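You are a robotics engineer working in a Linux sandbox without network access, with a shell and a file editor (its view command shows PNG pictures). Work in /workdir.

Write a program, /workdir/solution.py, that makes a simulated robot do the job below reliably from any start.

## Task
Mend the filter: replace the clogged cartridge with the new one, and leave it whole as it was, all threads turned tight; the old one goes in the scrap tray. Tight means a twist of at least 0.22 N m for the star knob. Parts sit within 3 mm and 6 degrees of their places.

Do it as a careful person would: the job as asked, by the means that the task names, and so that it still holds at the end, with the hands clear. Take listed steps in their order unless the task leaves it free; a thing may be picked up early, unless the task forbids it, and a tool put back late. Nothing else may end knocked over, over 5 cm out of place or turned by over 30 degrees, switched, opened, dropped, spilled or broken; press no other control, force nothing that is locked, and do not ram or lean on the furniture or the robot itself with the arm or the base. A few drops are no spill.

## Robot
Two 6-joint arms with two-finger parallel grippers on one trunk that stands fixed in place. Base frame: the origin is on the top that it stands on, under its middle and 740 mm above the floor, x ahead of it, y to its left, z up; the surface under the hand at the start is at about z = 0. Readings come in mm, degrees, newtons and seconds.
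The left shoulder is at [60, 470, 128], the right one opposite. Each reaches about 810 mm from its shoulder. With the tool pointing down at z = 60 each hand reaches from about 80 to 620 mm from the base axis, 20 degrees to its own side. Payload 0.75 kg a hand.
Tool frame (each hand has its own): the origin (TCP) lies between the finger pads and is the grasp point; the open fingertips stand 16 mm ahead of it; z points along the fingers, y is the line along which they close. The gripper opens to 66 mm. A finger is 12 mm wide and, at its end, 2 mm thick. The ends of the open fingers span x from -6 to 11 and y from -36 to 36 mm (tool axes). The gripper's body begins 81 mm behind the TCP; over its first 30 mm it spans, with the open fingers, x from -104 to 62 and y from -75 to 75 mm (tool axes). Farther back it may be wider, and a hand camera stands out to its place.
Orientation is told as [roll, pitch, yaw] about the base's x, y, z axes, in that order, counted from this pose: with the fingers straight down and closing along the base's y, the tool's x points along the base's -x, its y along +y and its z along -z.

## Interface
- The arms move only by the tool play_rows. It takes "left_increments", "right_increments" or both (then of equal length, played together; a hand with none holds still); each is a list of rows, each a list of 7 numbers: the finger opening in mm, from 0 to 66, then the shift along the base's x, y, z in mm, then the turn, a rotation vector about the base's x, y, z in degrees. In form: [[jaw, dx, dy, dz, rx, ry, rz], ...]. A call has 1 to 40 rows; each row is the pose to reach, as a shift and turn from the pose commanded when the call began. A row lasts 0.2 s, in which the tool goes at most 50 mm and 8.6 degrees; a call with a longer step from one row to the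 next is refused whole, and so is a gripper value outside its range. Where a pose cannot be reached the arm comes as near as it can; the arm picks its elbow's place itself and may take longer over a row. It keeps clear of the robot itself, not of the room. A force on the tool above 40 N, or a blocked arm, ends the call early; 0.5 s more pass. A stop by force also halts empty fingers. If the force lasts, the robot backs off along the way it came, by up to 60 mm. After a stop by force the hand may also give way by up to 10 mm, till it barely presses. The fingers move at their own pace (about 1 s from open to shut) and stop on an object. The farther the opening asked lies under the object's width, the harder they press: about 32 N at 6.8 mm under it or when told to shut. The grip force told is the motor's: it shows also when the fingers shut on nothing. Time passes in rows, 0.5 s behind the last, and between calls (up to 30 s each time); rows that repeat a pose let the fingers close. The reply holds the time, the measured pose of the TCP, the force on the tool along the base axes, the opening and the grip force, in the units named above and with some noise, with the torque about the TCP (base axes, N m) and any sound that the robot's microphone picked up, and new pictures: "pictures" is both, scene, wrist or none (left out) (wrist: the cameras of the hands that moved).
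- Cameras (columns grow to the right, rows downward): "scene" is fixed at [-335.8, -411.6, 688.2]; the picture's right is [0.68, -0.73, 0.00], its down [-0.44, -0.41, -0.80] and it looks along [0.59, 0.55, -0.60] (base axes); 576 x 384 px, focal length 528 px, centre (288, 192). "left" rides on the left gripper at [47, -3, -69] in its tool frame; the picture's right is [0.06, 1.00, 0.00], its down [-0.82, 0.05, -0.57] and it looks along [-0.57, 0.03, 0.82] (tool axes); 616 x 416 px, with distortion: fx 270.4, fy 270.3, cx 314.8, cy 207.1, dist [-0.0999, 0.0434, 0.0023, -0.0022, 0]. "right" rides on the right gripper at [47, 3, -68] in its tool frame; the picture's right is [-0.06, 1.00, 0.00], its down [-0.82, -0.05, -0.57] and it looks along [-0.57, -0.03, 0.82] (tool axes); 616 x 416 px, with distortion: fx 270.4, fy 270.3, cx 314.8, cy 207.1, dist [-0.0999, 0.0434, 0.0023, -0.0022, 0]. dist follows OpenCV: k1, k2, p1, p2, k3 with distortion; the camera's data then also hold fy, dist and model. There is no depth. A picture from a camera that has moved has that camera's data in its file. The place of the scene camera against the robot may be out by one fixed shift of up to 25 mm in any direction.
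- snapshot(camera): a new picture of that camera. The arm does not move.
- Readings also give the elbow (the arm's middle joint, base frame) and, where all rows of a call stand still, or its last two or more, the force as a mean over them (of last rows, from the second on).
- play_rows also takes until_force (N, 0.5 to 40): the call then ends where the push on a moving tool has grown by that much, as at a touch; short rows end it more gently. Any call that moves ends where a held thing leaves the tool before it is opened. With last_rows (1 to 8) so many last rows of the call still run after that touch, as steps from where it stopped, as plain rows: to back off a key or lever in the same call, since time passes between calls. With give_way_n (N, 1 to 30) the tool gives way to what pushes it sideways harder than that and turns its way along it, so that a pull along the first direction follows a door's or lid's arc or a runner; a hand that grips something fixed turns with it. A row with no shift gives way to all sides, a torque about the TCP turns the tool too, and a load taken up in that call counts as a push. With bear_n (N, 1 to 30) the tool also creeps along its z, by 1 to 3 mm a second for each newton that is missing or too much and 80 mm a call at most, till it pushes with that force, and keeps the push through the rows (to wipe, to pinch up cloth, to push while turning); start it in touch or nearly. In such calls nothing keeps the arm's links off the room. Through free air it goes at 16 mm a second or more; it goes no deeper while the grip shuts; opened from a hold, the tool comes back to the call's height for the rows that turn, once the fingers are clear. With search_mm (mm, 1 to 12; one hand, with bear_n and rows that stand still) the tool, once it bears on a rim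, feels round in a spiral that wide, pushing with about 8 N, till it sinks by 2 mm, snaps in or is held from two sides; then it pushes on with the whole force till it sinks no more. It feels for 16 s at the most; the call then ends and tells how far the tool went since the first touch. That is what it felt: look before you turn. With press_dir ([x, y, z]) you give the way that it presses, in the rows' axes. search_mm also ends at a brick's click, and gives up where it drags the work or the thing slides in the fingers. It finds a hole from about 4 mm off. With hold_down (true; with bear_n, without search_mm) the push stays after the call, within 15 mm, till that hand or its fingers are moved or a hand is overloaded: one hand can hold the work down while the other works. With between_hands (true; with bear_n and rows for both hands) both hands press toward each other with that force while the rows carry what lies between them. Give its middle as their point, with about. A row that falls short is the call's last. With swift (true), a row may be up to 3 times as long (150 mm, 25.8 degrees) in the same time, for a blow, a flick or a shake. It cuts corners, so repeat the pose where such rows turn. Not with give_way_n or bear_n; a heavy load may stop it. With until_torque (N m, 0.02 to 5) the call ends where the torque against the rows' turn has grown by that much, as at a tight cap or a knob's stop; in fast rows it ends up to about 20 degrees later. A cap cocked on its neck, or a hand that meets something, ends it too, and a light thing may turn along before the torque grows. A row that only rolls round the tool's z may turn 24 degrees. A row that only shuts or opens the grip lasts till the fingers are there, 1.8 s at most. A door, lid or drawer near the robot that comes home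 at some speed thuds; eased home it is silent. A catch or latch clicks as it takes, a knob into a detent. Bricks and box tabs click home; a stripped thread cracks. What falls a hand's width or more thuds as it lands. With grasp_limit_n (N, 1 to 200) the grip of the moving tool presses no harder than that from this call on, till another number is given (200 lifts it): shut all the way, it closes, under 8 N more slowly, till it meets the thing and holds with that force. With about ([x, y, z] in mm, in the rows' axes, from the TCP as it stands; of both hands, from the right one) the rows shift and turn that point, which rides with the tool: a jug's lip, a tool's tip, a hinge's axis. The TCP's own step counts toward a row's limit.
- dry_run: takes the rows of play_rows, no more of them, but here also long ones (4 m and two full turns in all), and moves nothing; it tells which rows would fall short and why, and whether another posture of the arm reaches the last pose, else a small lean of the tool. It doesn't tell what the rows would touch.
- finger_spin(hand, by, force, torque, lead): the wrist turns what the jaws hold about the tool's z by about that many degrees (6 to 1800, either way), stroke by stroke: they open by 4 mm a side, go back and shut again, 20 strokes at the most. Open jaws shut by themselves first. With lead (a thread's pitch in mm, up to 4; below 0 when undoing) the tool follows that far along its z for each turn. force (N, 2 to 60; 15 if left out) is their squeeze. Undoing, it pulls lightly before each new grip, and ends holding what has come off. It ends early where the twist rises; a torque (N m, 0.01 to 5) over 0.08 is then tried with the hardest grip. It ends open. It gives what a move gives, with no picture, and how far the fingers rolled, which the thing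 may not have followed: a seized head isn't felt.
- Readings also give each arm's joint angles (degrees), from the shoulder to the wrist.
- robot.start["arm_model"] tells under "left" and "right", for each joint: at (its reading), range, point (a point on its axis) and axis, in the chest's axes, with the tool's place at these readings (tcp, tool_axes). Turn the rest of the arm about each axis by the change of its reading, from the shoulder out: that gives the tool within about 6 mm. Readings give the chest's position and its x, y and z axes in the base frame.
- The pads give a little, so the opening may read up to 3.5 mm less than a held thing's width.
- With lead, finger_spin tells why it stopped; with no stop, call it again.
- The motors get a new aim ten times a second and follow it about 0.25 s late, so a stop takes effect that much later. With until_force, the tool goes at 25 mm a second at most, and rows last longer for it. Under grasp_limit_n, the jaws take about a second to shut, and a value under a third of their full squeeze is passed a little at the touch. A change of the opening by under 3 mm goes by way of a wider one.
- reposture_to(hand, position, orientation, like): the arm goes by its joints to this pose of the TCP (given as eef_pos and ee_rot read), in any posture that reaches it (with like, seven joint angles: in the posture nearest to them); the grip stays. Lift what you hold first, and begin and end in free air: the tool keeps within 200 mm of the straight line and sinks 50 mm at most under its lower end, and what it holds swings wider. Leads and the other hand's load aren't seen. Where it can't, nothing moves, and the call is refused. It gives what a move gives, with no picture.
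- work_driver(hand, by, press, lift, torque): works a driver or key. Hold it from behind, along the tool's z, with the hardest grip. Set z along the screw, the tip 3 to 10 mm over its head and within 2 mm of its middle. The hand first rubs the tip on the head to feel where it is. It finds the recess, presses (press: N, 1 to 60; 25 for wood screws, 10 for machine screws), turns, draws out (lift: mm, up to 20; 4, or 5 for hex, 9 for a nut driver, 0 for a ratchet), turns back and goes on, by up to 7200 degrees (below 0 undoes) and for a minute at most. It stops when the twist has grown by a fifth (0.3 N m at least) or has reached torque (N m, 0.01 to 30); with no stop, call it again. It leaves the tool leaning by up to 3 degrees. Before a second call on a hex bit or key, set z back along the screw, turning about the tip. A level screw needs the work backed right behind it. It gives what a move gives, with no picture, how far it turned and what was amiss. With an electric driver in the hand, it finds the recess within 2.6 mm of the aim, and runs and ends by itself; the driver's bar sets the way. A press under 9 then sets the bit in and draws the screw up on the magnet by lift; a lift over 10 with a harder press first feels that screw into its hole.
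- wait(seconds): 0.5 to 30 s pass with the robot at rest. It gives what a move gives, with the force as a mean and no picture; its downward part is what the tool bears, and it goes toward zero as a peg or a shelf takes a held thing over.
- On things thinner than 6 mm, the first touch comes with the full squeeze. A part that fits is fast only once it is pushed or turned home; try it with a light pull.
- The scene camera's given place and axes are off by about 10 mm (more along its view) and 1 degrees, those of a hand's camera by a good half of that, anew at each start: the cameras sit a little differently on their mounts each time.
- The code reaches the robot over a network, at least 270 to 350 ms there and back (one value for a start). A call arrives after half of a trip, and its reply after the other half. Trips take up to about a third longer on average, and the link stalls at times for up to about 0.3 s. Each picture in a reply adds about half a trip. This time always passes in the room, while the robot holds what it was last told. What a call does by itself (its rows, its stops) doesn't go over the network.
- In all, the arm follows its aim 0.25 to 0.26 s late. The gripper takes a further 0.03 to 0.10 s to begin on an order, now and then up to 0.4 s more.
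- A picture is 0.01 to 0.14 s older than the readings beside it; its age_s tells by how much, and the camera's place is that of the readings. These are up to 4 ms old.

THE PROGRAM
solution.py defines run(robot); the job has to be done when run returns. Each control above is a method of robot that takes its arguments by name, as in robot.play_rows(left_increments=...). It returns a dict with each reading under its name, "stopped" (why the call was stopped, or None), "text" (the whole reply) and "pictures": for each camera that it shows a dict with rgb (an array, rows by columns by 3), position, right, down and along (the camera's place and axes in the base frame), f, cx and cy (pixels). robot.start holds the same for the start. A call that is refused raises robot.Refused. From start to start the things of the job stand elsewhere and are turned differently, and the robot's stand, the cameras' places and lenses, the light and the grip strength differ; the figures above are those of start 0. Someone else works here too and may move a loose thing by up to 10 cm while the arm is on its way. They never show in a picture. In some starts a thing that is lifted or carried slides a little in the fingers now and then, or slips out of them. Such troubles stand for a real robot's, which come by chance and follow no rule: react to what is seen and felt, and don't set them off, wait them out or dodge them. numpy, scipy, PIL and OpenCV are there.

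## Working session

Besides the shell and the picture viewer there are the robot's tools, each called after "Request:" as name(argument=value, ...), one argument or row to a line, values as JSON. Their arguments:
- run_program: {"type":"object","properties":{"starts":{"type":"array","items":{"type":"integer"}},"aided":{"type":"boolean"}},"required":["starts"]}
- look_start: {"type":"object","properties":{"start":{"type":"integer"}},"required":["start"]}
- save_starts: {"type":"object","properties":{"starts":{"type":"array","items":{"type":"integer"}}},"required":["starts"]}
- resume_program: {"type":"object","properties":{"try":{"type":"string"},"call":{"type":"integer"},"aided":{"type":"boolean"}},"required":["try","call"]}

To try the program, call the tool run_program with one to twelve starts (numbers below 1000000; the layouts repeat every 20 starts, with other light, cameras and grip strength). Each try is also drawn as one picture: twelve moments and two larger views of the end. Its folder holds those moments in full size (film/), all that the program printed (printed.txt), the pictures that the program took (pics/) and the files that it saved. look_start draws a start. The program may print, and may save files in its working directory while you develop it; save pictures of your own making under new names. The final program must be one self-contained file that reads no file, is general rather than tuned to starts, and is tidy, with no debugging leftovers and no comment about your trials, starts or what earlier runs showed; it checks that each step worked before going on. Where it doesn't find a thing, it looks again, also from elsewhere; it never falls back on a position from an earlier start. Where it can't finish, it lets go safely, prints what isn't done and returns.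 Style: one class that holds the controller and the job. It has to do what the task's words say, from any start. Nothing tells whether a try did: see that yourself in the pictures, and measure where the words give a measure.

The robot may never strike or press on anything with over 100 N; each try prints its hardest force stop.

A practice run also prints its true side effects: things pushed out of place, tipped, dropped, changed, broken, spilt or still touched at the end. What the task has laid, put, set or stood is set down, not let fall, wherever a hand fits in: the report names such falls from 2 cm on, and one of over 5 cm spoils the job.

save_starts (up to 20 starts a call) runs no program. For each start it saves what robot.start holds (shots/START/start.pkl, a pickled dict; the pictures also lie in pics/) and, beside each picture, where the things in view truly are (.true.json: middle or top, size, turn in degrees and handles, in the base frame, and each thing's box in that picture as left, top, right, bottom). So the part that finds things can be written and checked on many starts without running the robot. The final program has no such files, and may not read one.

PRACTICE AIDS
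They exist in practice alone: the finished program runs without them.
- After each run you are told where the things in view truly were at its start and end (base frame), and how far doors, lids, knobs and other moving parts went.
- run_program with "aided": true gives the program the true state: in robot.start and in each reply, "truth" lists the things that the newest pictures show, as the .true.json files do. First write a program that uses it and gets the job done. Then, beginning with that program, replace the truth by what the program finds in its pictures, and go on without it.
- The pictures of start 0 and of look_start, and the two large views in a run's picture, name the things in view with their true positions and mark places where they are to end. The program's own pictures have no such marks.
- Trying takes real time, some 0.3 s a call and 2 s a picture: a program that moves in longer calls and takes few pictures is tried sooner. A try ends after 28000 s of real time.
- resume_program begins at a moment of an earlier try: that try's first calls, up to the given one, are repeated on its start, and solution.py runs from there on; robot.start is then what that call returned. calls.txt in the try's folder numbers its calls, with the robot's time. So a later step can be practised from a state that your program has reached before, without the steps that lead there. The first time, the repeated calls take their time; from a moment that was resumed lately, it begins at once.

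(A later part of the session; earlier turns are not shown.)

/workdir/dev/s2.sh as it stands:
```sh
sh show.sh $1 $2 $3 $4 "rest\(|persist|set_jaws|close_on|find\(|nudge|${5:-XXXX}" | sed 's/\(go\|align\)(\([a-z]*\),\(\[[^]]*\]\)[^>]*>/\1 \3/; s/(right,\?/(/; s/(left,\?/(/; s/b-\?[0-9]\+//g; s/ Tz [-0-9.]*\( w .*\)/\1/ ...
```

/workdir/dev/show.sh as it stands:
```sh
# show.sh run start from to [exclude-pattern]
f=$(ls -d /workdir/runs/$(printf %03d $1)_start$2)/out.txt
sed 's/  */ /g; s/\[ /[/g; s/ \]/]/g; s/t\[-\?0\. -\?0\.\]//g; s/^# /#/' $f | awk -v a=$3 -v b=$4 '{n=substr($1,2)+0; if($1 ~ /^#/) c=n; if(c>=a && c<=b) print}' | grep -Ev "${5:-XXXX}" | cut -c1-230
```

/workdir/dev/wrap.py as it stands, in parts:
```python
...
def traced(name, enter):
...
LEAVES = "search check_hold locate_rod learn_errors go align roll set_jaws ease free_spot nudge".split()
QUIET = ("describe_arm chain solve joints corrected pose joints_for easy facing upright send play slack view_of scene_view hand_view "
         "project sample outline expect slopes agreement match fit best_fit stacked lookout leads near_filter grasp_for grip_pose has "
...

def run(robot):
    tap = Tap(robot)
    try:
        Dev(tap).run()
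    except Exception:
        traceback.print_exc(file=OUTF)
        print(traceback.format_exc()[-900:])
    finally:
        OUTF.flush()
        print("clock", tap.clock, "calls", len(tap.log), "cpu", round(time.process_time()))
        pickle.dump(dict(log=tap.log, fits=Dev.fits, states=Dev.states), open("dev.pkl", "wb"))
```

```bash
cd /workdir/dev; sh s2.sh 15 1 160 460 'roll|search\(filter|go\(|ease|align'
```

```text
#160 377s settle()
#161 378s go RAISED RuntimeError the left arm was stopped: stopped in row 22 ( hand): the held thing left the tool; the commanded pose is now the measured one
#161 378s lift RAISED RuntimeError the left arm was stopped: stopped in row 22 ( hand): the held thing left the tool; the commanded pose is now the measured one
#161 378s pick_up RAISED RuntimeError the left arm was stopped: stopped in row 22 ( hand): the held thing left the tool; the commanded pose is now the measured one
#161 378s scrap RAISED RuntimeError the left arm was stopped: stopped in row 22 ( hand): the held thing left the tool; the commanded pose is now the measured one
#161 378s recover()
#165 384s scrap(clogged cartridge)
#168 391s right_colour(tray,[173.4 213. 0.])
#168 391s right_colour(tray,[149.4 209. 0.])
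#168 391s right_colour(tray,[173.4 209. 0.])
#168 391s right_colour(tray,[69.4 325. 0.])
#168 391s right_colour(tray,[165.4 209. 0.])
#168 391s right_colour(tray,[153.4 213. 0.])
#168 391s right_colour(tray,[265.4 313. 0.])
#168 391s right_colour(tray,[125.4 249. 0.])
#168 391s right_colour(tray,[161.4 197. 0.])
#168 391s right_colour(tray,[289.4 313. 0.])
#168 391s right_colour(tray,[129.4 269. 0.])
#168 391s right_colour(tray,[117.4 261. 0.])
#168 391s right_colour(tray,[53.4 329. 0.])
#168 391s right_colour(tray,[137.4 257. 0.])
#168 391s right_colour(tray,[269.4 309. 0.])
#168 391s right_colour(tray,[213.4 245. 0.])
#168 391s right_colour(tray,[137.4 257. 0.])
#168 391s right_colour(tray,[125.4 173. 0.])
#168 391s right_colour(tray,[65.4 309. 0.])
#168 391s right_colour(tray,[129.4 197. 0.])
#168 391s right_colour(tray,[213.4 237. 0.])
#168 391s right_colour(tray,[289.4 109. 0.])
#168 391s right_colour(tray,[121.4 177. 0.])
#168 391s right_colour(tray,[209.4 161. 0.])
#168 391s right_colour(tray,[53.4 329. 0.])
#168 391s right_colour(tray,[289.4 301. 0.])
#168 391s right_colour(tray,[213.4 161. 0.])
#168 391s right_colour(tray,[181.4 209. 0.])
#168 391s right_colour(tray,[161.4 213. 0.])
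#168 391s right_colour(tray,[129.4 169. 0.])
#168 391s right_colour(tray,[181.4 169. 0.])
#168 391s right_colour(tray,[289.4 105. 0.])
#168 391s right_colour(tray,[169.4 229. 0.])
#168 391s right_colour(tray,[125.4 269. 0.])
#168 391s right_colour(tray,[201.4 161. 0.])
#168 391s right_colour(tray,[277.4 137. 0.])
#168 391s right_colour(tray,[213.4 253. 0.])
#168 391s right_colour(tray,[109.4 289. 0.])
#168 391s right_colour(tray,[261.4 157. 0.])
#168 391s right_colour(tray,[257.4 129. 0.])
#168 391s right_colour(tray,[197.4 157. 0.])
#168 391s right_colour(tray,[221.4 157. 0.])
#168 391s right_colour(tray,[165.4 209. 0.])
#168 391s right_colour(tray,[197.4 141. 0.])
#168 391s right_colour(tray,[65.4 309. 0.])
#168 391s right_colour(tray,[285.4 285. 0.])
#168 391s right_colour(tray,[217.4 249. 0.])
#168 391s right_colour(tray,[217.4 137. 0.])
#168 391s right_colour(tray,[109.4 169. 0.])
#168 391s right_colour(tray,[101.4 169. 0.])
#168 391s right_colour(tray,[285.4 321. 0.])
#168 391s right_colour(tray,[229.4 185. 0.])
#168 391s right_colour(tray,[229.4 241. 0.])
#168 391s right_colour(tray,[141.4 169. 0.])
#168 391s right_colour(tray,[249.4 161. 0.])
#168 391s right_colour(tray,[205.4 193. 0.])
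#168 391s right_colour(tray,[225.4 153. 0.])
#168 391s right_colour(tray,[129.4 225. 0.])
#168 391s right_colour(tray,[125.4 249. 0.])
#168 391s right_colour(tray,[125.4 165. 0.])
#168 391s right_colour(tray,[249.4 281. 0.])
#168 391s right_colour(tray,[137.4 265. 0.])
#168 391s right_colour(tray,[245.4 297. 0.])
#168 391s right_colour(tray,[213.4 181. 0.])
#168 391s right_colour(tray,[265.4 169. 0.])
#168 391s right_colour(tray,[133.4 253. 0.])
#168 391s right_colour(tray,[285.4 149. 0.])
#168 391s right_colour(tray,[117.4 201. 0.])
#168 391s right_colour(tray,[121.4 253. 0.])
#168 391s right_colour(tray,[205.4 145. 0.])
#168 391s right_colour(tray,[205.4 253. 0.])
#168 391s right_colour(tray,[201.4 169. 0.])
#168 391s right_colour(tray,[117.4 301. 0.])
#168 391s right_colour(tray,[53.4 313. 0.])
#168 391s right_colour(tray,[133.4 289. 0.])
#168 391s right_colour(tray,[273.4 265. 0.])
#168 391s right_colour(tray,[229.4 289. 0.])
#168 391s right_colour(tray,[125.4 237. 0.])
#168 391s right_colour(tray,[105.4 161. 0.])
#168 391s right_colour(tray,[277.4 241. 0.])
#168 391s right_colour(tray,[169.4 141. 0.])
#168 391s right_colour(tray,[129.4 321. 0.])
#168 391s right_colour(tray,[217.4 137. 0.])
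#168 391s right_colour(tray,[145.4 213. 0.])
#168 391s right_colour(tray,[201.4 253. 0.])
#168 391s right_colour(tray,[141.4 265. 0.])
#168 391s right_colour(tray,[125.4 193. 0.])
#168 391s right_colour(tray,[205.4 181. 0.])
#168 391s right_colour(tray,[257.4 253. 0.])
#168 391s right_colour(tray,[161.4 201. 0.])
#168 391s right_colour(tray,[205.4 153. 0.])
#168 391s right_colour(tray,[105.4 209. 0.])
#168 391s right_colour(tray,[125.4 157. 0.])
#168 391s right_colour(tray,[217.4 177. 0.])
#168 391s right_colour(tray,[157.4 181. 0.])
#168 391s right_colour(tray,[53.4 309. 0.])
#168 391s right_colour(tray,[121.4 249. 0.])
#168 391s right_colour(tray,[277.4 149. 0.])
#168 391s right_colour(tray,[269.4 317. 0.])
#168 391s right_colour(tray,[137.4 309. 0.])
#168 391s right_colour(tray,[89.4 261. 0.])
#168 391s right_colour(tray,[213.4 209. 0.])
#168 391s right_colour(tray,[181.4 149. 0.])
#168 391s right_colour(tray,[129.4 305. 0.])
#168 391s right_colour(tray,[213.4 177. 0.])
#168 391s right_colour(tray,[229.4 313. 0.])
#168 391s right_colour(tray,[277.4 329. 0.])
#168 391s right_colour(tray,[97.4 121. 0.])
#168 391s right_colour(tray,[213.4 221. 0.])
#168 391s right_colour(tray,[185.4 149. 0.])
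#168 391s right_colour(tray,[133.4 181. 0.])
#168 391s right_colour(tray,[221.4 173. 0.])
#168 391s right_colour(tray,[105.4 109. 0.])
#168 391s right_colour(tray,[269.4 321. 0.])
#168 391s right_colour(tray,[265.4 309. 0.])
#168 391s right_colour(tray,[141.4 233. 0.])
#168 391s right_colour(tray,[181.4 253. 0.])
#168 391s right_colour(tray,[249.4 233. 0.])
#168 391s right_colour(tray,[93.4 193. 0.])
#168 391s right_colour(tray,[213.4 237. 0.])
#168 391s right_colour(tray,[145.4 261. 0.])
#168 391s right_colour(tray,[105.4 209. 0.])
#168 391s right_colour(tray,[257.4 237. 0.])
#168 391s right_colour(tray,[189.4 161. 0.])
#168 391s right_colour(tray,[257.4 93. 0.])
#168 391s right_colour(tray,[253.4 161. 0.])
#168 391s right_colour(tray,[105.4 169. 0.])
#168 391s right_colour(tray,[149.4 297. 0.])
#168 391s right_colour(tray,[193.4 165. 0.])
#168 391s right_colour(tray,[117.4 293. 0.])
#168 391s right_colour(tray,[141.4 117. 0.])
#168 391s right_colour(tray,[157.4 245. 0.])
#168 391s right_colour(tray,[193.4 137. 0.])
#168 391s right_colour(tray,[209.4 253. 0.])
#168 391s right_colour(tray,[137.4 165. 0.])
#168 391s right_colour(tray,[133.4 253. 0.])
#168 391s right_colour(tray,[197.4 157. 0.])
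#168 391s right_colour(tray,[109.4 185. 0.])
#168 391s right_colour(tray,[133.4 257. 0.])
#168 391s right_colour(tray,[161.4 265. 0.])
#168 391s right_colour(tray,[117.4 153. 0.])
#168 391s right_colour(tray,[73.4 165. 0.])
#168 391s right_colour(tray,[65.4 293. 0.])
#168 391s right_colour(tray,[289.4 261. 0.])
#168 391s right_colour(tray,[89.4 105. 0.])
#168 391s right_colour(tray,[117.4 245. 0.])
#168 391s right_colour(tray,[93.4 97. 0.])
#168 391s right_colour(tray,[173.4 265. 0.])
#168 391s right_colour(tray,[125.4 249. 0.])
#168 391s right_colour(tray,[121.4 181. 0.])
#168 391s right_colour(tray,[289.4 213. 0.])
#168 391s right_colour(tray,[129.4 225. 0.])
#168 391s right_colour(tray,[241.4 249. 0.])
#168 391s right_colour(tray,[237.4 149. 0.])
#168 391s right_colour(tray,[117.4 145. 0.])
#168 391s right_colour(tray,[113.4 145. 0.])
#168 391s right_colour(tray,[113.4 165. 0.])
#168 391s right_colour(tray,[65.4 133. 0.])
#168 391s right_colour(tray,[281.4 213. 0.])
#168 391s right_colour(tray,[289.4 97. 0.])
#168 391s right_colour(tray,[93.4 149. 0.])
#168 391s right_colour(tray,[173.4 261. 0.])
#168 391s right_colour(tray,[172.2 210.2 -0.9])
#168 391s search(tray,[171.4 211. 0.]t[0.1 -0.1],120) -> (0.49,[172.2 210.2 -0.9]) TRUE [162. 208. 18.]
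#168 391s pick_up(clogged cartridge)
#168 391s in_filter(clogged cartridge)
#170 396s right_colour(filter,[253.8 -48.5 0.])
#170 396s right_colour(filter,[253.8 -48.5 0.])
#170 396s right_colour(filter,[253.8 -48.5 0.])
#170 396s right_colour(filter,[253.8 -48.5 0.])
#170 396s right_colour(filter,[253.8 -48.5 0.])
#170 396s right_colour(filter,[253.8 -48.5 0.])
#170 396s right_colour(filter,[253.8 -48.5 0.])
#170 396s right_colour(filter,[253.8 -48.5 0.])
#170 396s right_colour(filter,[253.8 -48.5 0.])
#170 396s right_colour(filter,[253.8 -48.5 0.])
#170 396s right_colour(filter,[253.8 -48.5 0.])
#170 396s right_colour(filter,[253.8 -48.5 0.])
#170 396s right_colour(filter,[253.8 -48.5 0.])
#170 396s right_colour(filter,[253.8 -48.5 0.])
#170 396s right_colour(filter,[253.8 -48.5 0.])
#170 396s right_colour(filter,[253.8 -48.5 0.])
#170 396s right_colour(filter,[253.8 -48.5 0.])
#170 396s right_colour(filter,[253.8 -48.5 0.])
#170 396s right_colour(filter,[137.8 67.5 0.])
#170 396s right_colour(filter,[309.8 51.5 0.])
#170 396s right_colour(filter,[189.8 39.5 0.])
#170 396s right_colour(filter,[309.8 47.5 0.])
#170 396s right_colour(filter,[309.8 47.5 0.])
#170 396s right_colour(filter,[309.8 7.5 0.])
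#170 396s right_colour(filter,[149.8 67.5 0.])
#170 396s right_colour(filter,[137.8 -164.5 0.])
#170 396s right_colour(filter,[157.8 71.5 0.])
#170 396s right_colour(filter,[213.8 43.5 0.])
#170 396s right_colour(filter,[201.8 35.5 0.])
#170 396s right_colour(filter,[177.8 27.5 0.])
#170 396s right_colour(filter,[277.8 31.5 0.])
#170 396s right_colour(filter,[149.8 63.5 0.])
#170 396s right_colour(filter,[185.8 71.5 0.])
#170 396s right_colour(filter,[305.8 39.5 0.])
#170 396s right_colour(filter,[253.8 -4.5 0.])
#170 396s right_colour(filter,[313.8 3.5 0.])
#170 396s right_colour(filter,[305.8 11.5 0.])
#170 396s right_colour(filter,[201.8 19.5 0.])
#170 396s right_colour(filter,[213.8 23.5 0.])
#170 396s right_colour(filter,[289.8 59.5 0.])
#170 396s right_colour(filter,[277.8 23.5 0.])
#170 396s right_colour(filter,[273.8 31.5 0.])
#170 396s right_colour(filter,[297.8 -100.5 0.])
#170 396s right_colour(filter,[253.8 -88.5 0.])
#170 396s right_colour(filter,[261.8 63.5 0.])
#170 396s right_colour(filter,[333.8 -64.5 0.])
#170 396s right_colour(filter,[137.8 -156.5 0.])
#170 396s right_colour(filter,[301.8 15.5 0.])
#170 396s right_colour(filter,[305.8 51.5 0.])
#170 396s right_colour(filter,[189.8 63.5 0.])
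#170 396s right_colour(filter,[301.8 -108.5 0.])
#170 396s right_colour(filter,[141.8 63.5 0.])
#170 396s right_colour(filter,[369.8 -96.5 0.])
#170 396s right_colour(filter,[313.8 31.5 0.])
#170 396s right_colour(filter,[309.8 -76.5 0.])
#170 396s right_colour(filter,[369.8 -108.5 0.])
#170 396s right_colour(filter,[305.8 -76.5 0.])
#170 396s right_colour(filter,[273.8 31.5 0.])
#170 396s right_colour(filter,[321.8 -60.5 0.])
#170 396s right_colour(filter,[137.8 71.5 0.])
#170 396s right_colour(filter,[309.8 -68.5 0.])
#170 396s right_colour(filter,[177.8 -8.5 0.])
#170 396s right_colour(filter,[309.8 11.5 0.])
#170 396s right_colour(filter,[305.8 11.5 0.])
#170 396s right_colour(filter,[145.8 71.5 0.])
#170 396s right_colour(filter,[185.8 67.5 0.])
#170 396s right_colour(filter,[313.8 -116.5 0.])
#170 396s right_colour(filter,[309.8 -76.5 0.])
#170 396s right_colour(filter,[301.8 -128.5 0.])
#170 396s right_colour(filter,[349.8 71.5 0.])
#170 396s right_colour(filter,[293.8 -104.5 0.])
#170 396s right_colour(filter,[309.8 -76.5 0.])
#170 396s right_colour(filter,[337.8 7.5 0.])
#170 396s right_colour(filter,[317.8 -108.5 0.])
#170 396s right_colour(filter,[189.8 -100.5 0.])
#170 396s right_colour(filter,[173.8 -164.5 0.])
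#170 396s right_colour(filter,[301.8 -124.5 0.])
#170 396s right_colour(filter,[205.8 -112.5 0.])
#170 396s right_colour(filter,[253.8 35.5 0.])
#170 396s right_colour(filter,[309.8 39.5 0.])
#170 396s right_colour(filter,[217.8 55.5 0.])
#170 396s right_colour(filter,[277.8 67.5 0.])
#170 396s right_colour(filter,[213.8 63.5 0.])
#170 396s right_colour(filter,[313.8 -48.5 0.])
#170 396s right_colour(filter,[357.8 3.5 0.])
#170 396s right_colour(filter,[321.8 -4.5 0.])
#170 396s right_colour(filter,[289.8 67.5 0.])
#170 396s right_colour(filter,[317.8 59.5 0.])
#170 396s right_colour(filter,[321.8 -60.5 0.])
#170 396s right_colour(filter,[333.8 -68.5 0.])
#170 396s right_colour(filter,[161.8 -8.5 0.])
#170 396s right_colour(filter,[317.8 -52.5 0.])
#170 396s right_colour(filter,[305.8 -36.5 0.])
#170 396s right_colour(filter,[273.8 31.5 0.])
#170 396s right_colour(filter,[205.8 39.5 0.])
#170 396s right_colour(filter,[189.8 43.5 0.])
#170 396s right_colour(filter,[309.8 -92.5 0.])
#170 396s right_colour(filter,[277.8 47.5 0.])
#170 396s right_colour(filter,[149.8 -148.5 0.])
#170 396s right_colour(filter,[337.8 -80.5 0.])
#170 396s right_colour(filter,[293.8 -112.5 0.])
#170 396s right_colour(filter,[141.8 63.5 0.])
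#170 396s right_colour(filter,[173.8 19.5 0.])
#170 396s right_colour(filter,[309.8 -92.5 0.])
#170 396s right_colour(filter,[293.8 -64.5 0.])
#170 396s right_colour(filter,[145.8 -16.5 0.])
#170 396s right_colour(filter,[173.8 -12.5 0.])
#170 396s right_colour(filter,[333.8 -60.5 0.])
#170 396s right_colour(filter,[333.8 -28.5 0.])
#170 396s right_colour(filter,[181.8 -108.5 0.])
#170 396s right_colour(filter,[193.8 -108.5 0.])
#170 396s right_colour(filter,[205.8 -100.5 0.])
#170 396s right_colour(filter,[153.8 -12.5 0.])
#170 396s right_colour(filter,[141.8 -160.5 0.])
#170 396s right_colour(filter,[333.8 -12.5 0.])
#170 396s right_colour(filter,[269.8 -108.5 0.])
#170 396s right_colour(filter,[149.8 -24.5 0.])
#170 396s right_colour(filter,[237.8 -148.5 0.])
#170 396s right_colour(filter,[141.8 -24.5 0.])
#170 396s right_colour(filter,[309.8 -60.5 0.])
#170 396s right_colour(filter,[217.8 -116.5 0.])
#170 396s right_colour(filter,[189.8 -164.5 0.])
#170 396s right_colour(filter,[177.8 -152.5 0.])
#170 396s right_colour(filter,[273.8 39.5 0.])
#170 396s right_colour(filter,[313.8 -96.5 0.])
#170 396s right_colour(filter,[177.8 -16.5 0.])
#170 396s right_colour(filter,[205.8 -56.5 0.])
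#170 396s right_colour(filter,[285.8 -96.5 0.])
#170 396s right_colour(filter,[141.8 -28.5 0.])
#170 396s right_colour(filter,[149.8 -60.5 0.])
#170 396s right_colour(filter,[133.8 -144.5 0.])
#170 396s right_colour(filter,[137.8 -132.5 0.])
#170 396s right_colour(filter,[277.8 -104.5 0.])
#170 396s right_colour(filter,[249.8 -92.5 0.])
#170 396s right_colour(filter,[153.8 -20.5 0.])
#170 396s right_colour(filter,[133.8 -28.5 0.])
#170 396s right_colour(filter,[149.8 -40.5 0.])
#170 396s right_colour(filter,[369.8 -88.5 0.])
#170 396s right_colour(filter,[229.8 -152.5 0.])
#170 396s right_colour(filter,[289.8 -112.5 0.])
#170 396s right_colour(filter,[213.8 -96.5 0.])
#170 396s right_colour(filter,[201.8 -164.5 0.])
< truncated lines 316-2736 >
...colour(filter,[323.4 27.2 0.])
#299 647s right_colour(filter,[243.4 19.2 0.])
#299 647s right_colour(filter,[295.4 -144.8 0.])
#299 647s right_colour(filter,[147.4 -76.8 0.])
#299 647s right_colour(filter,[287.4 -168.8 0.])
#299 647s right_colour(filter,[363.4 -20.8 0.])
#299 647s right_colour(filter,[303.4 -80.8 0.])
#299 647s right_colour(filter,[255.4 15.2 0.])
#299 647s right_colour(filter,[307.4 -52.8 0.])
#299 647s right_colour(filter,[235.4 27.2 0.])
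#299 647s right_colour(filter,[331.4 -92.8 0.])
#299 647s right_colour(filter,[367.4 -28.8 0.])
#299 647s right_colour(filter,[219.4 -108.8 0.])
#299 647s right_colour(filter,[183.4 -88.8 0.])
#299 647s right_colour(filter,[251.4 19.2 0.])
#299 647s right_colour(filter,[327.4 -40.8 0.])
#299 647s right_colour(filter,[303.4 67.2 0.])
#299 647s right_colour(filter,[163.4 -84.8 0.])
#299 647s right_colour(filter,[251.4 -120.8 0.])
#299 647s right_colour(filter,[215.4 -124.8 0.])
#299 647s right_colour(filter,[335.4 -88.8 0.])
#299 647s right_colour(filter,[183.4 -88.8 0.])
#299 647s right_colour(filter,[215.4 -160.8 0.])
#299 647s right_colour(filter,[255.4 11.2 0.])
#299 647s right_colour(filter,[211.4 -160.8 0.])
#299 647s right_colour(filter,[203.4 55.2 0.])
#299 647s right_colour(filter,[147.4 -76.8 0.])
#299 647s right_colour(filter,[291.4 55.2 0.])
#299 647s right_colour(filter,[359.4 -12.8 0.])
#299 647s right_colour(filter,[251.4 -124.8 0.])
#299 647s right_colour(filter,[363.4 -12.8 0.])
#299 647s right_colour(filter,[139.4 59.2 0.])
#299 647s right_colour(filter,[287.4 -164.8 0.])
#299 647s right_colour(filter,[131.4 -16.8 0.])
#299 647s right_colour(filter,[195.4 -8.8 0.])
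#299 647s right_colour(filter,[263.4 -128.8 0.])
#299 647s right_colour(filter,[131.4 -16.8 0.])
#299 647s right_colour(filter,[139.4 27.2 0.])
#299 647s right_colour(filter,[219.4 -120.8 0.])
#299 647s right_colour(filter,[295.4 63.2 0.])
#299 647s right_colour(filter,[159.4 -88.8 0.])
#299 647s right_colour(filter,[131.4 3.2 0.])
#299 647s right_colour(filter,[131.4 15.2 0.])
#299 647s right_colour(filter,[347.4 -48.8 0.])
#299 647s right_colour(filter,[139.4 47.2 0.])
#299 647s right_colour(filter,[211.4 -120.8 0.])
#299 647s right_colour(filter,[211.4 -156.8 0.])
#299 647s right_colour(filter,[243.4 -128.8 0.])
#299 647s right_colour(filter,[159.4 -64.8 0.])
#299 647s right_colour(filter,[155.4 -88.8 0.])
#299 647s right_colour(filter,[303.4 -88.8 0.])
#299 647s right_colour(filter,[147.4 -0.8 0.])
#299 647s right_colour(filter,[207.4 43.2 0.])
#299 647s right_colour(filter,[207.4 51.2 0.])
#299 647s right_colour(filter,[131.4 7.2 0.])
#299 647s right_colour(filter,[135.4 15.2 0.])
#299 647s right_colour(filter,[175.4 15.2 0.])
#299 647s right_colour(filter,[135.4 -8.8 0.])
#299 647s right_colour(filter,[207.4 55.2 0.])
#299 647s right_colour(filter,[250.1 -52. 7.]t[-0.1 0.5])
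#299 647s right_colour(filter,[251.4 -48.8 0.])
#299 647s right_colour(filter,[251.4 -48.8 0.])
#299 647s right_colour(filter,[251.4 -48.8 0.])
#299 647s right_colour(filter,[251.4 -48.8 0.])
#299 647s right_colour(filter,[251.4 -48.8 0.])
#299 647s right_colour(filter,[247.4 -48.8 0.])
#299 647s right_colour(filter,[251.4 -48.8 0.])
#299 647s right_colour(filter,[251.4 -48.8 0.])
#299 647s right_colour(filter,[251.4 -48.8 0.])
#299 647s right_colour(filter,[251.4 -48.8 0.])
#299 647s right_colour(filter,[247.4 -48.8 0.])
#299 647s right_colour(filter,[247.4 -48.8 0.])
#299 647s right_colour(filter,[247.4 -48.8 0.])
#299 647s right_colour(filter,[251.4 -52.8 0.])
#299 647s right_colour(filter,[247.4 -56.8 0.])
#299 647s right_colour(filter,[247.4 -56.8 0.])
#299 647s right_colour(filter,[131.4 -52.8 0.])
#299 647s right_colour(filter,[255.4 -60.8 0.])
#299 647s right_colour(filter,[295.4 -4.8 0.])
#299 647s right_colour(filter,[251.4 -168.8 0.])
#299 647s right_colour(filter,[243.4 -60.8 0.])
#299 647s right_colour(filter,[295.4 -144.8 0.])
#299 647s right_colour(filter,[211.4 51.2 0.])
#299 647s right_colour(filter,[231.4 51.2 0.])
#299 647s right_colour(filter,[311.4 -168.8 0.])
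#299 647s right_colour(filter,[287.4 -164.8 0.])
#299 647s right_colour(filter,[243.4 31.2 0.])
#299 647s right_colour(filter,[183.4 -116.8 0.])
#299 647s right_colour(filter,[179.4 -124.8 0.])
#299 647s right_colour(filter,[219.4 67.2 0.])
#299 647s right_colour(filter,[179.4 -108.8 0.])
#299 647s right_colour(filter,[179.4 -96.8 0.])
#299 647s right_colour(filter,[359.4 -132.8 0.])
#299 647s right_colour(filter,[303.4 -148.8 0.])
#299 647s right_colour(filter,[295.4 -0.8 0.])
#299 647s right_colour(filter,[319.4 -104.8 0.])
#299 647s right_colour(filter,[159.4 -124.8 0.])
#299 647s right_colour(filter,[279.4 43.2 0.])
#299 647s right_colour(filter,[315.4 -168.8 0.])
#299 647s right_colour(filter,[299.4 -156.8 0.])
#299 647s right_colour(filter,[179.4 -108.8 0.])
#299 647s right_colour(filter,[299.4 -156.8 0.])
#299 647s right_colour(filter,[299.4 -140.8 0.])
#299 647s right_colour(filter,[183.4 -112.8 0.])
#299 647s right_colour(filter,[295.4 -136.8 0.])
#299 647s right_colour(filter,[327.4 -116.8 0.])
#299 647s right_colour(filter,[295.4 -136.8 0.])
#299 647s right_colour(filter,[307.4 -116.8 0.])
#299 647s right_colour(filter,[155.4 -84.8 0.])
#299 647s right_colour(filter,[255.4 11.2 0.])
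#299 647s right_colour(filter,[219.4 67.2 0.])
#299 647s right_colour(filter,[187.4 -104.8 0.])
#299 647s right_colour(filter,[283.4 47.2 0.])
#299 647s right_colour(filter,[163.4 -120.8 0.])
#299 647s right_colour(filter,[207.4 -144.8 0.])
#299 647s right_colour(filter,[267.4 -168.8 0.])
#299 647s right_colour(filter,[135.4 -60.8 0.])
#299 647s right_colour(filter,[307.4 -168.8 0.])
#299 647s right_colour(filter,[183.4 -108.8 0.])
#299 647s right_colour(filter,[295.4 -156.8 0.])
#299 647s right_colour(filter,[347.4 31.2 0.])
#299 647s right_colour(filter,[235.4 27.2 0.])
#299 647s right_colour(filter,[363.4 -16.8 0.])
#299 647s right_colour(filter,[183.4 -88.8 0.])
#299 647s right_colour(filter,[363.4 -0.8 0.])
#299 647s right_colour(filter,[283.4 55.2 0.])
#299 647s right_colour(filter,[367.4 59.2 0.])
#299 647s right_colour(filter,[163.4 -76.8 0.])
#299 647s right_colour(filter,[175.4 -124.8 0.])
#299 647s right_colour(filter,[295.4 -136.8 0.])
#299 647s right_colour(filter,[367.4 -28.8 0.])
#299 647s right_colour(filter,[179.4 -116.8 0.])
#299 647s right_colour(filter,[211.4 47.2 0.])
#299 647s right_colour(filter,[303.4 -84.8 0.])
#299 647s right_colour(filter,[343.4 7.2 0.])
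#299 647s right_colour(filter,[219.4 -124.8 0.])
#299 647s right_colour(filter,[275.4 -8.8 0.])
#299 647s right_colour(filter,[179.4 -92.8 0.])
#299 647s right_colour(filter,[243.4 15.2 0.])
#299 647s right_colour(filter,[303.4 -76.8 0.])
#299 647s right_colour(filter,[339.4 15.2 0.])
#299 647s right_colour(filter,[295.4 35.2 0.])
#299 647s right_colour(filter,[303.4 -84.8 0.])
#299 647s right_colour(filter,[171.4 -120.8 0.])
#299 647s right_colour(filter,[363.4 -20.8 0.])
#299 647s right_colour(filter,[179.4 -120.8 0.])
#299 647s right_colour(filter,[359.4 23.2 0.])
#299 647s right_colour(filter,[215.4 51.2 0.])
#299 647s right_colour(filter,[239.4 -108.8 0.])
#299 647s right_colour(filter,[219.4 -120.8 0.])
#299 647s right_colour(filter,[203.4 -108.8 0.])
#299 647s right_colour(filter,[219.4 67.2 0.])
#299 647s right_colour(filter,[355.4 31.2 0.])
#299 647s right_colour(filter,[251.4 -128.8 0.])
#299 647s right_colour(filter,[351.4 31.2 0.])
#299 647s right_colour(filter,[155.4 -84.8 0.])
#299 647s right_colour(filter,[179.4 -80.8 0.])
#299 647s right_colour(filter,[299.4 -152.8 0.])
#299 647s right_colour(filter,[203.4 59.2 0.])
#299 647s right_colour(filter,[179.4 -96.8 0.])
#299 647s right_colour(filter,[367.4 63.2 0.])
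#299 647s right_colour(filter,[295.4 35.2 0.])
#299 647s right_colour(filter,[131.4 -56.8 0.])
#299 647s right_colour(filter,[307.4 -128.8 0.])
#299 647s right_colour(filter,[343.4 -32.8 0.])
#299 647s right_colour(filter,[303.4 -88.8 0.])
#299 647s right_colour(filter,[343.4 -48.8 0.])
#299 647s right_colour(filter,[367.4 3.2 0.])
#299 647s right_colour(filter,[211.4 -108.8 0.])
#299 647s right_colour(filter,[227.4 -116.8 0.])
#299 647s right_colour(filter,[227.4 -112.8 0.])
#299 647s right_colour(filter,[335.4 -52.8 0.])
#299 647s right_colour(filter,[267.4 -128.8 0.])
#299 647s right_colour(filter,[303.4 -88.8 0.])
#299 647s right_colour(filter,[347.4 -36.8 0.])
#299 647s right_colour(filter,[183.4 -84.8 0.])
#299 647s right_colour(filter,[307.4 -72.8 0.])
#299 647s right_colour(filter,[359.4 19.2 0.])
#299 647s right_colour(filter,[363.4 -20.8 0.])
#299 647s right_colour(filter,[231.4 47.2 0.])
#299 647s right_colour(filter,[139.4 31.2 0.])
#299 647s right_colour(filter,[227.4 -100.8 0.])
#299 647s right_colour(filter,[207.4 51.2 0.])
#299 647s right_colour(filter,[159.4 -80.8 0.])
#299 647s right_colour(filter,[223.4 67.2 0.])
#299 647s right_colour(filter,[183.4 -88.8 0.])
#299 647s right_colour(filter,[351.4 27.2 0.])
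#299 647s right_colour(filter,[367.4 -12.8 0.])
#299 647s right_colour(filter,[139.4 55.2 0.])
#299 647s right_colour(filter,[291.4 35.2 0.])
#299 647s right_colour(filter,[155.4 -88.8 0.])
#299 647s right_colour(filter,[283.4 -156.8 0.])
#299 647s right_colour(filter,[315.4 -88.8 0.])
#299 647s right_colour(filter,[255.4 15.2 0.])
#299 647s right_colour(filter,[135.4 -4.8 0.])
#299 647s right_colour(filter,[367.4 -12.8 0.])
#299 647s right_colour(filter,[179.4 -80.8 0.])
#299 647s right_colour(filter,[159.4 -72.8 0.])
#299 647s right_colour(filter,[159.4 -76.8 0.])
#299 647s right_colour(filter,[131.4 -8.8 0.])
#299 647s right_colour(filter,[299.4 -8.8 0.])
#299 647s right_colour(filter,[215.4 -112.8 0.])
#299 647s right_colour(filter,[159.4 -84.8 0.])
#299 647s right_colour(filter,[287.4 -164.8 0.])
#299 647s right_colour(filter,[363.4 -40.8 0.])
#299 647s right_colour(filter,[211.4 -168.8 0.])
#299 647s right_colour(filter,[175.4 7.2 0.])
#299 647s right_colour(filter,[135.4 51.2 0.])
#299 647s right_colour(filter,[159.4 -80.8 0.])
#299 647s right_colour(filter,[211.4 -144.8 0.])
#299 647s right_colour(filter,[151.4 -0.8 0.])
#299 647s right_colour(filter,[131.4 -60.8 0.])
#299 647s right_colour(filter,[227.4 -116.8 0.])
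#299 647s right_colour(filter,[207.4 51.2 0.])
#299 647s right_colour(filter,[131.4 59.2 0.])
#299 647s right_colour(filter,[195.4 -8.8 0.])
#299 647s right_colour(filter,[207.4 55.2 0.])
#299 647s right_colour(filter,[131.4 27.2 0.])
#299 647s right_colour(filter,[207.4 55.2 0.])
#299 647s right_colour(filter,[167.4 39.2 0.])
#299 647s right_colour(filter,[135.4 63.2 0.])
#299 647s right_colour(filter,[135.4 3.2 0.])
#299 647s right_colour(filter,[249.4 -50.3 -0.4]t[0.4 0.2])
#299 647s right_colour(knob,[248.7 -52. 153.])
#299 647s right_colour(knob,[248.7 -52. 153.])
#299 647s right_colour(knob,[248.7 -52. 153.])
#299 647s right_colour(knob,[248.7 -52. 153.])
#299 647s right_colour(knob,[246.2 -47. 153.])
#299 647s right_colour(knob,[246.2 -47. 153.])
#299 647s right_colour(knob,[249.7 -50.8 149.2]t[0.1 0.2])
#299 647s search(knob,[249.9 -50.8 153.]t[-0.1 0.5],10) -> (0.77,[249.7 -50.8 149.2]t[0.1 0.2]) TRUE [240. -50. 165.]
#299 647s locate_rod((cover,knob)) -> 0.17 [249.7 -52.1 6.7] TRUE [240. -50. 78.]
#299 647s tighten()
#299 647s approach(knob,120.00)
#301 658s right_colour(knob,[248.5 -52.1 149.2])
#301 658s right_colour(knob,[248.5 -49.6 149.2])
#301 658s right_colour(knob,[248.5 -49.6 149.2])
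#301 658s right_colour(knob,[248.5 -49.6 149.2])
#301 658s right_colour(knob,[253.5 -52.1 149.2])
#301 658s right_colour(knob,[243.5 -52.1 149.2])
#301 658s right_colour(knob,[249.9 -50.8 149.7])
#301 658s search(knob,[249.7 -50.8 149.2]t[0.1 0.2],10) -> (0.81,[249.9 -50.8 149.7]) TRUE [240. -50. 165.]
#303 662s right_colour(knob,[251.2 -49.6 149.7])
#303 662s right_colour(knob,[251.2 -52.1 149.7])
#303 662s right_colour(knob,[248.7 -52.1 149.7])
#303 662s right_colour(knob,[248.7 -49.6 149.7])
#303 662s right_colour(knob,[246.2 -57.1 149.7])
#303 662s right_colour(knob,[256.2 -52.1 149.7])
#303 662s right_colour(knob,[249.9 -50.9 148.9]t[-0.1 -0.])
#303 662s search(knob,[249.9 -50.8 149.7],10) -> (0.81,[249.9 -50.9 148.9]t[-0.1 -0.]) TRUE [240. -50. 165.]
#328 692s right_colour(knob,[248.7 -49.7 148.9])
#328 692s right_colour(knob,[248.7 -49.7 148.9])
#328 692s right_colour(knob,[248.7 -52.2 148.9])
#328 692s right_colour(knob,[248.7 -49.7 148.9])
#328 692s right_colour(knob,[246.2 -57.2 148.9])
#328 692s right_colour(knob,[246.2 -57.2 148.9])
#328 692s right_colour(knob,[250. -50.9 149.2]t[-0.1 -0.])
#328 692s search(knob,[249.9 -50.9 148.9]t[-0.1 -0.],10) -> (0.77,[250. -50.9 149.2]t[-0.1 -0.]) TRUE [240. -50. 165.]
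#355 725s right_colour(knob,[248.8 -49.6 149.2])
#355 725s right_colour(knob,[248.8 -49.6 149.2])
#355 725s right_colour(knob,[248.8 -52.1 149.2])
#355 725s right_colour(knob,[251.3 -54.6 149.2])
#355 725s right_colour(knob,[246.3 -57.1 149.2])
#355 725s right_colour(knob,[256.3 -52.1 149.2])
#355 725s right_colour(knob,[249.7 -50.9 148.4]t[-0.1 0.])
#355 725s search(knob,[250. -50.9 149.2]t[-0.1 -0.],10) -> (0.77,[249.7 -50.9 148.4]t[-0.1 0.]) TRUE [240. -50. 164.]
#383 760s right_colour(knob,[250.9 -52.1 148.4])
#383 760s right_colour(knob,[250.9 -49.6 148.4])
#383 760s right_colour(knob,[248.4 -52.1 148.4])
#383 760s right_colour(knob,[253.4 -54.6 148.4])
#383 760s right_colour(knob,[248.4 -57.1 148.4])
#383 760s right_colour(knob,[255.9 -52.1 148.4])
#383 760s right_colour(knob,[249.9 -51.1 147.6]t[-0.1 0.])
#383 760s search(knob,[249.7 -50.9 148.4]t[-0.1 0.],10) -> (0.77,[249.9 -51.1 147.6]t[-0.1 0.]) TRUE [240. -50. 163.]
#409 792s right_colour(knob,[253.6 -52.4 147.6])
#409 792s right_colour(knob,[253.6 -52.4 147.6])
#409 792s right_colour(knob,[251.1 -52.4 147.6])
#409 792s right_colour(knob,[253.6 -57.4 147.6])
#409 792s right_colour(knob,[258.6 -52.4 147.6])
#409 792s right_colour(knob,[258.6 -52.4 147.6])
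#409 792s right_colour(knob,[252.5 -53. 146.6])
#409 792s search(knob,[249.9 -51.1 147.6]t[-0.1 0.],10) -> (0.80,[252.5 -53. 146.6]) TRUE [243. -52. 162.]
#435 824s right_colour(knob,[253.7 -54.2 146.6])
#435 824s right_colour(knob,[253.7 -54.2 146.6])
#435 824s right_colour(knob,[253.7 -54.2 146.6])
#435 824s right_colour(knob,[258.7 -54.2 146.6])
#435 824s right_colour(knob,[261.2 -54.2 146.6])
#435 824s right_colour(knob,[258.7 -56.7 146.6])
#435 824s right_colour(knob,[254.5 -54.6 145.7]t[-0.1 0.])
#435 824s search(knob,[252.5 -53. 146.6],10) -> (0.77,[254.5 -54.6 145.7]t[-0.1 0.]) TRUE [245. -53. 161.]
#459 852s right_colour(knob,[255.8 -55.8 145.7])
#459 852s right_colour(knob,[255.8 -55.8 145.7])
#459 852s right_colour(knob,[255.8 -55.8 145.7])
#459 852s right_colour(knob,[258.3 -58.3 145.7])
#459 852s right_colour(knob,[260.8 -53.3 145.7])
#459 852s right_colour(knob,[260.8 -53.3 145.7])
#459 852s right_colour(knob,[254.8 -54.8 144.8]t[-0.1 -0.])
#459 852s search(knob,[254.5 -54.6 145.7]t[-0.1 0.],10) -> (0.76,[254.8 -54.8 144.8]t[-0.1 -0.]) TRUE [245. -54. 160.]
```

```bash
cd /workdir/dev; sed -i '/right_colour/d' ../runs/015_start*/out.txt; sed -i 's/| cut -c1-170/| cut -c1-170 | head -${N:-70}/' s2.sh; python - <<'E'
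s=open('wrap.py').read()
a=s.index('QUIET = ('); b=s.index('def run(robot):',a)
s=s[:a]+'''ENTER = "survey calibrate map_room find in_filter approach pick_up set_down let_go slip_over_rod unscrew tighten park scrap install recover persist stand_up turn_over".split()
for name_ in LEAVES + ENTER:
    if hasattr(FilterRepair, name_):
        traced(name_, name_ not in LEAVES)


'''+s[b:]
open('wrap.py','w').write(s)
E
sh s2.sh 15 2 40 50 'roll|align|go\('; sh s2.sh 15 14 135 162 'go\(|ease'; sh s2.sh 15 1 150 178 'ease|RAISED|search\(filter'; sh s2.sh 15 1 299 299
```

```text
#40 114s search(new cartridge,[110. -150.3 0.]t[-0. 0.3],120) -> (0.76,[110.2 -149.6 -0.3]t[0.1 0.3]) TRUE [105. -147. 45.]
#40 114s park(knob)
#40 114s pick_up(knob)
#40 114s in_filter(knob)
#42 118s search(filter,[246.7 -56.1 0.],120) -> (0.66,[246.7 -55.8 -0.]t[0.1 -0.]) TRUE [240. -50. 78.]
#42 118s search(filter,[246.7 -56.1 0.],120) -> (0.44,[246.7 -55.8 0.4]t[0.1 -0.]) TRUE [240. -50. 78.]
#42 118s search(knob,[246.9 -55.9 146.]t[0.1 -0.],10) -> (0.76,[246.8 -56.1 142.2]t[0.1 0.1]) TRUE [240. -50. 157.]
#42 118s locate_rod((cover,knob)) -> 0.51 [246.7 -55.7 0.1] TRUE [240. -50. 78.]
#42 118s unscrew()
#42 118s approach(knob,-120.00)
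#44 129s search(knob,[246.8 -56.1 142.2]t[0.1 0.1],10) -> (0.77,[247. -56.2 141.8]t[0. -0.1]) TRUE [240. -50. 157.]
#46 133s search(knob,[247. -56.2 141.8]t[0. -0.1],10) -> (0.74,[246.9 -56.2 141.5]t[0.1 -0.2]) TRUE [240. -50. 157.]
#135 305s set_down([338. 409.9 0.])
#137 309s check_hold() -> [335.5 411.7 5.9]t[2.4 -0.9] TRUE [340. 418. 38.] sc 0.73 hold [1.8 0.1 79.7]t[2.5 0.1] F[0.4 0.1 0.]
#145 326s scrap(clogged cartridge)
#146 326s search(tray,[190. -260. 0.],230) -> (0.53,[59.4 -184.6 1.]t[0.3 -0.1])
#149 336s search(tray,[59.4 -184.6 0.]t[0.3 -0.1],120) -> (0.27,[69.4 -181.4 0.6]t[0. -0.1]) TRUE [66. -181. 18.]
#151 340s search(tray,[138.7 -254. 0.],200) -> (0.17,[70.6 -177.9 -0.9]t[-0. -0.1]) TRUE [66. -181. 18.]
#153 345s search(tray,[259.2 -355.1 0.],200) -> (0.37,[66.1 -186.5 -1.4]t[-0. 0.2]) TRUE [66. -181. 18.]
#155 350s search(tray,[66.1 -186.5 0.]t[-0. 0.2],120) -> (0.26,[70. -181.8 0.7]t[0. -0.1]) TRUE [66. -181. 18.]
#157 354s search(tray,[190. -113. 0.],200) -> (0.21,[74. -164.8 -2.5]t[-0.1 0.]) TRUE [66. -181. 18.]
#159 359s search(tray,[371.3 -252.1 0.],200) -> (0.12,[570.9 -104.7 0.9]t[0.1 -0.2]) TRUE [66. -181. 18.]
#161 364s search(tray,[286.5 -510. 0.],200) -> (0.13,[478.6 -320.8 -0.7])
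#150 355s search(clogged cartridge,[251.8 -46.3 22.2]t[-0.1 -0.1],10) -> (0.57,[251.8 -46.5 21.8]) TRUE [240. -50. 67.]
#150 355s locate_rod((clogged cartridge)) -> 0.66 [251.8 -46.5 0.3] TRUE [240. -50. 78.]
#150 355s approach(clogged cartridge)
#151 359s go [251.1 -44.6 201.] [251.2 -43. 200.2]t[-5.1 13.5] F[2.2 -6.8 1.3] w 66.0
#152 361s go [251.1 -44.6 144.5] [251. -43.2 147.]t[-5.4 14.1] F[0.4 -0.8 0.9] w 66.0
#153 361s search(clogged cartridge,[251.8 -46.5 21.8],10) -> (0.58,[251.8 -46.7 21.7]t[0.1 0.1]) TRUE [240. -50. 67.]
#153 361s align [251.1 -44.8 147.] [251. -43.2 147.]t[-5.4 14.1] F[0.4 -0.8 0.9] w 66.0
#154 365s go [251.1 -44.8 105.4] [249.1 -44.8 102.9]t[-4.6 13.7] F[0.5 -1.1 2.4] w 66.0
#155 365s search(clogged cartridge,[251.8 -46.7 21.7]t[0.1 0.1],10) -> (0.50,[251.7 -46.8 22.1]t[0.1 -0.1]) TRUE [240. -50. 67.]
#156 367s go [251. -44.9 105.8] [251.1 -43.9 101.5]t[-5.2 13.6] F[-0.2 -0.2 -1.2] w 66.0
#157 369s go [251. -44.9 105.8] [251.2 -46.2 105.5]t[-5.2 14.] F[0. 0.7 -2.7] w 66.0
#158 370s align [251. -44.9 105.8] [250.9 -45.9 106.3]t[-5.2 13.9] F[1.8 -3.3 -1.3] w 66.0
#159 372s lift()
 !! #160 stopped=stopped in row 22 ( hand): the held thing left the tool; the commanded pose is now the measured one heard=None
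#160 377s settle()
#161 378s recover()
#165 384s go [250.8 -43.8 205.] [250.7 -44.2 204.7]t[-4.7 12.4] F[-1.7 4.3 -2.9] w 66.0
#165 384s scrap(clogged cartridge)
#166 386s go [250.7 -44.2 250.] [250.9 -44.8 248.3]t[-4.7 12.4] F[-2.3 8.2 -4.6] w 66.0
#167 391s go [147.7 266.2 300.] [146.7 266.1 299.3]t[0.2 -0.1] F[1. -2.6 2.7] w 66.0
#168 391s search(tray,[171.4 211. 0.]t[0.1 -0.1],120) -> (0.49,[172.2 210.2 -0.9]) TRUE [162. 208. 18.]
#168 391s pick_up(clogged cartridge)
#168 391s in_filter(clogged cartridge)
#169 396s go [235.8 -3.4 205.] [236.3 -3.2 204.]t[-0.1 0.1] F[-2.6 7.1 -3.7] w 66.0
#170 396s search(clogged cartridge,[251.4 -46.4 22.9]t[0.2 -0.4],10) -> (0.57,[252.2 -48. 21.9]t[-0.1 0.1]) TRUE [241. -51. 67.]
#170 396s locate_rod((clogged cartridge)) -> 0.68 [251.5 -46.6 0.5] TRUE [240. -50. 78.]
#170 396s approach(clogged cartridge)
#171 401s go [251.5 -46.1 201.] [250.5 -44.6 199.7]t[-5. 13.7] F[3. -6.8 2.6] w 66.0
#172 403s go [251.5 -46.1 144.6] [250.5 -44.8 145.9]t[-5.1 14.] F[1. -4.6 2.4] w 66.0
#173 403s search(clogged cartridge,[252.2 -48. 21.9]t[-0.1 0.1],10) -> (0.60,[252.5 -48.2 22.5]t[0.2 -0.]) TRUE [241. -51. 67.]
#173 403s align [251.7 -46.3 145.9] [250.5 -44.8 145.9]t[-5.1 14.] F[1. -4.6 2.4] w 66.0
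#174 406s go [251.7 -46.3 106.2] [251.6 -45.5 102.2]t[-5.1 13.5] F[0.3 -1.7 2.2] w 66.0
#175 406s search(clogged cartridge,[252.5 -48.2 22.5]t[0.2 -0.],10) -> (0.49,[252.5 -48.1 21.9]t[0.1 -0.]) TRUE [241. -51. 67.]
#176 409s go [251.8 -46.2 105.6] [251.8 -45. 102.2]t[-5.1 13.4] F[0. 0.4 -1.7] w 66.0
#177 410s go [251.8 -46.2 105.6] [252.6 -47.8 109.3]t[-5.1 14.5] F[1.1 -3.7 -1.6] w 66.0
#178 412s go [251.8 -46.2 105.6] [251.2 -44.4 105.5]t[-5. 13.7] F[1.3 -3.5 1.2] w 66.0
#299 647s search(filter,[249.4 -50.8 0.],120) -> (0.46,[250.1 -52. 7.]t[-0.1 0.5]) TRUE [240. -50. 78.]
#299 647s search(filter,[249.4 -50.8 0.],120) -> (0.43,[249.4 -50.3 -0.4]t[0.4 0.2]) TRUE [240. -50. 78.]
#299 647s search(knob,[249.9 -50.8 153.]t[-0.1 0.5],10) -> (0.77,[249.7 -50.8 149.2]t[0.1 0.2]) TRUE [240. -50. 165.]
#299 647s locate_rod((cover,knob)) -> 0.17 [249.7 -52.1 6.7] TRUE [240. -50. 78.]
#299 647s tighten()
#299 647s approach(knob,120.00)
```

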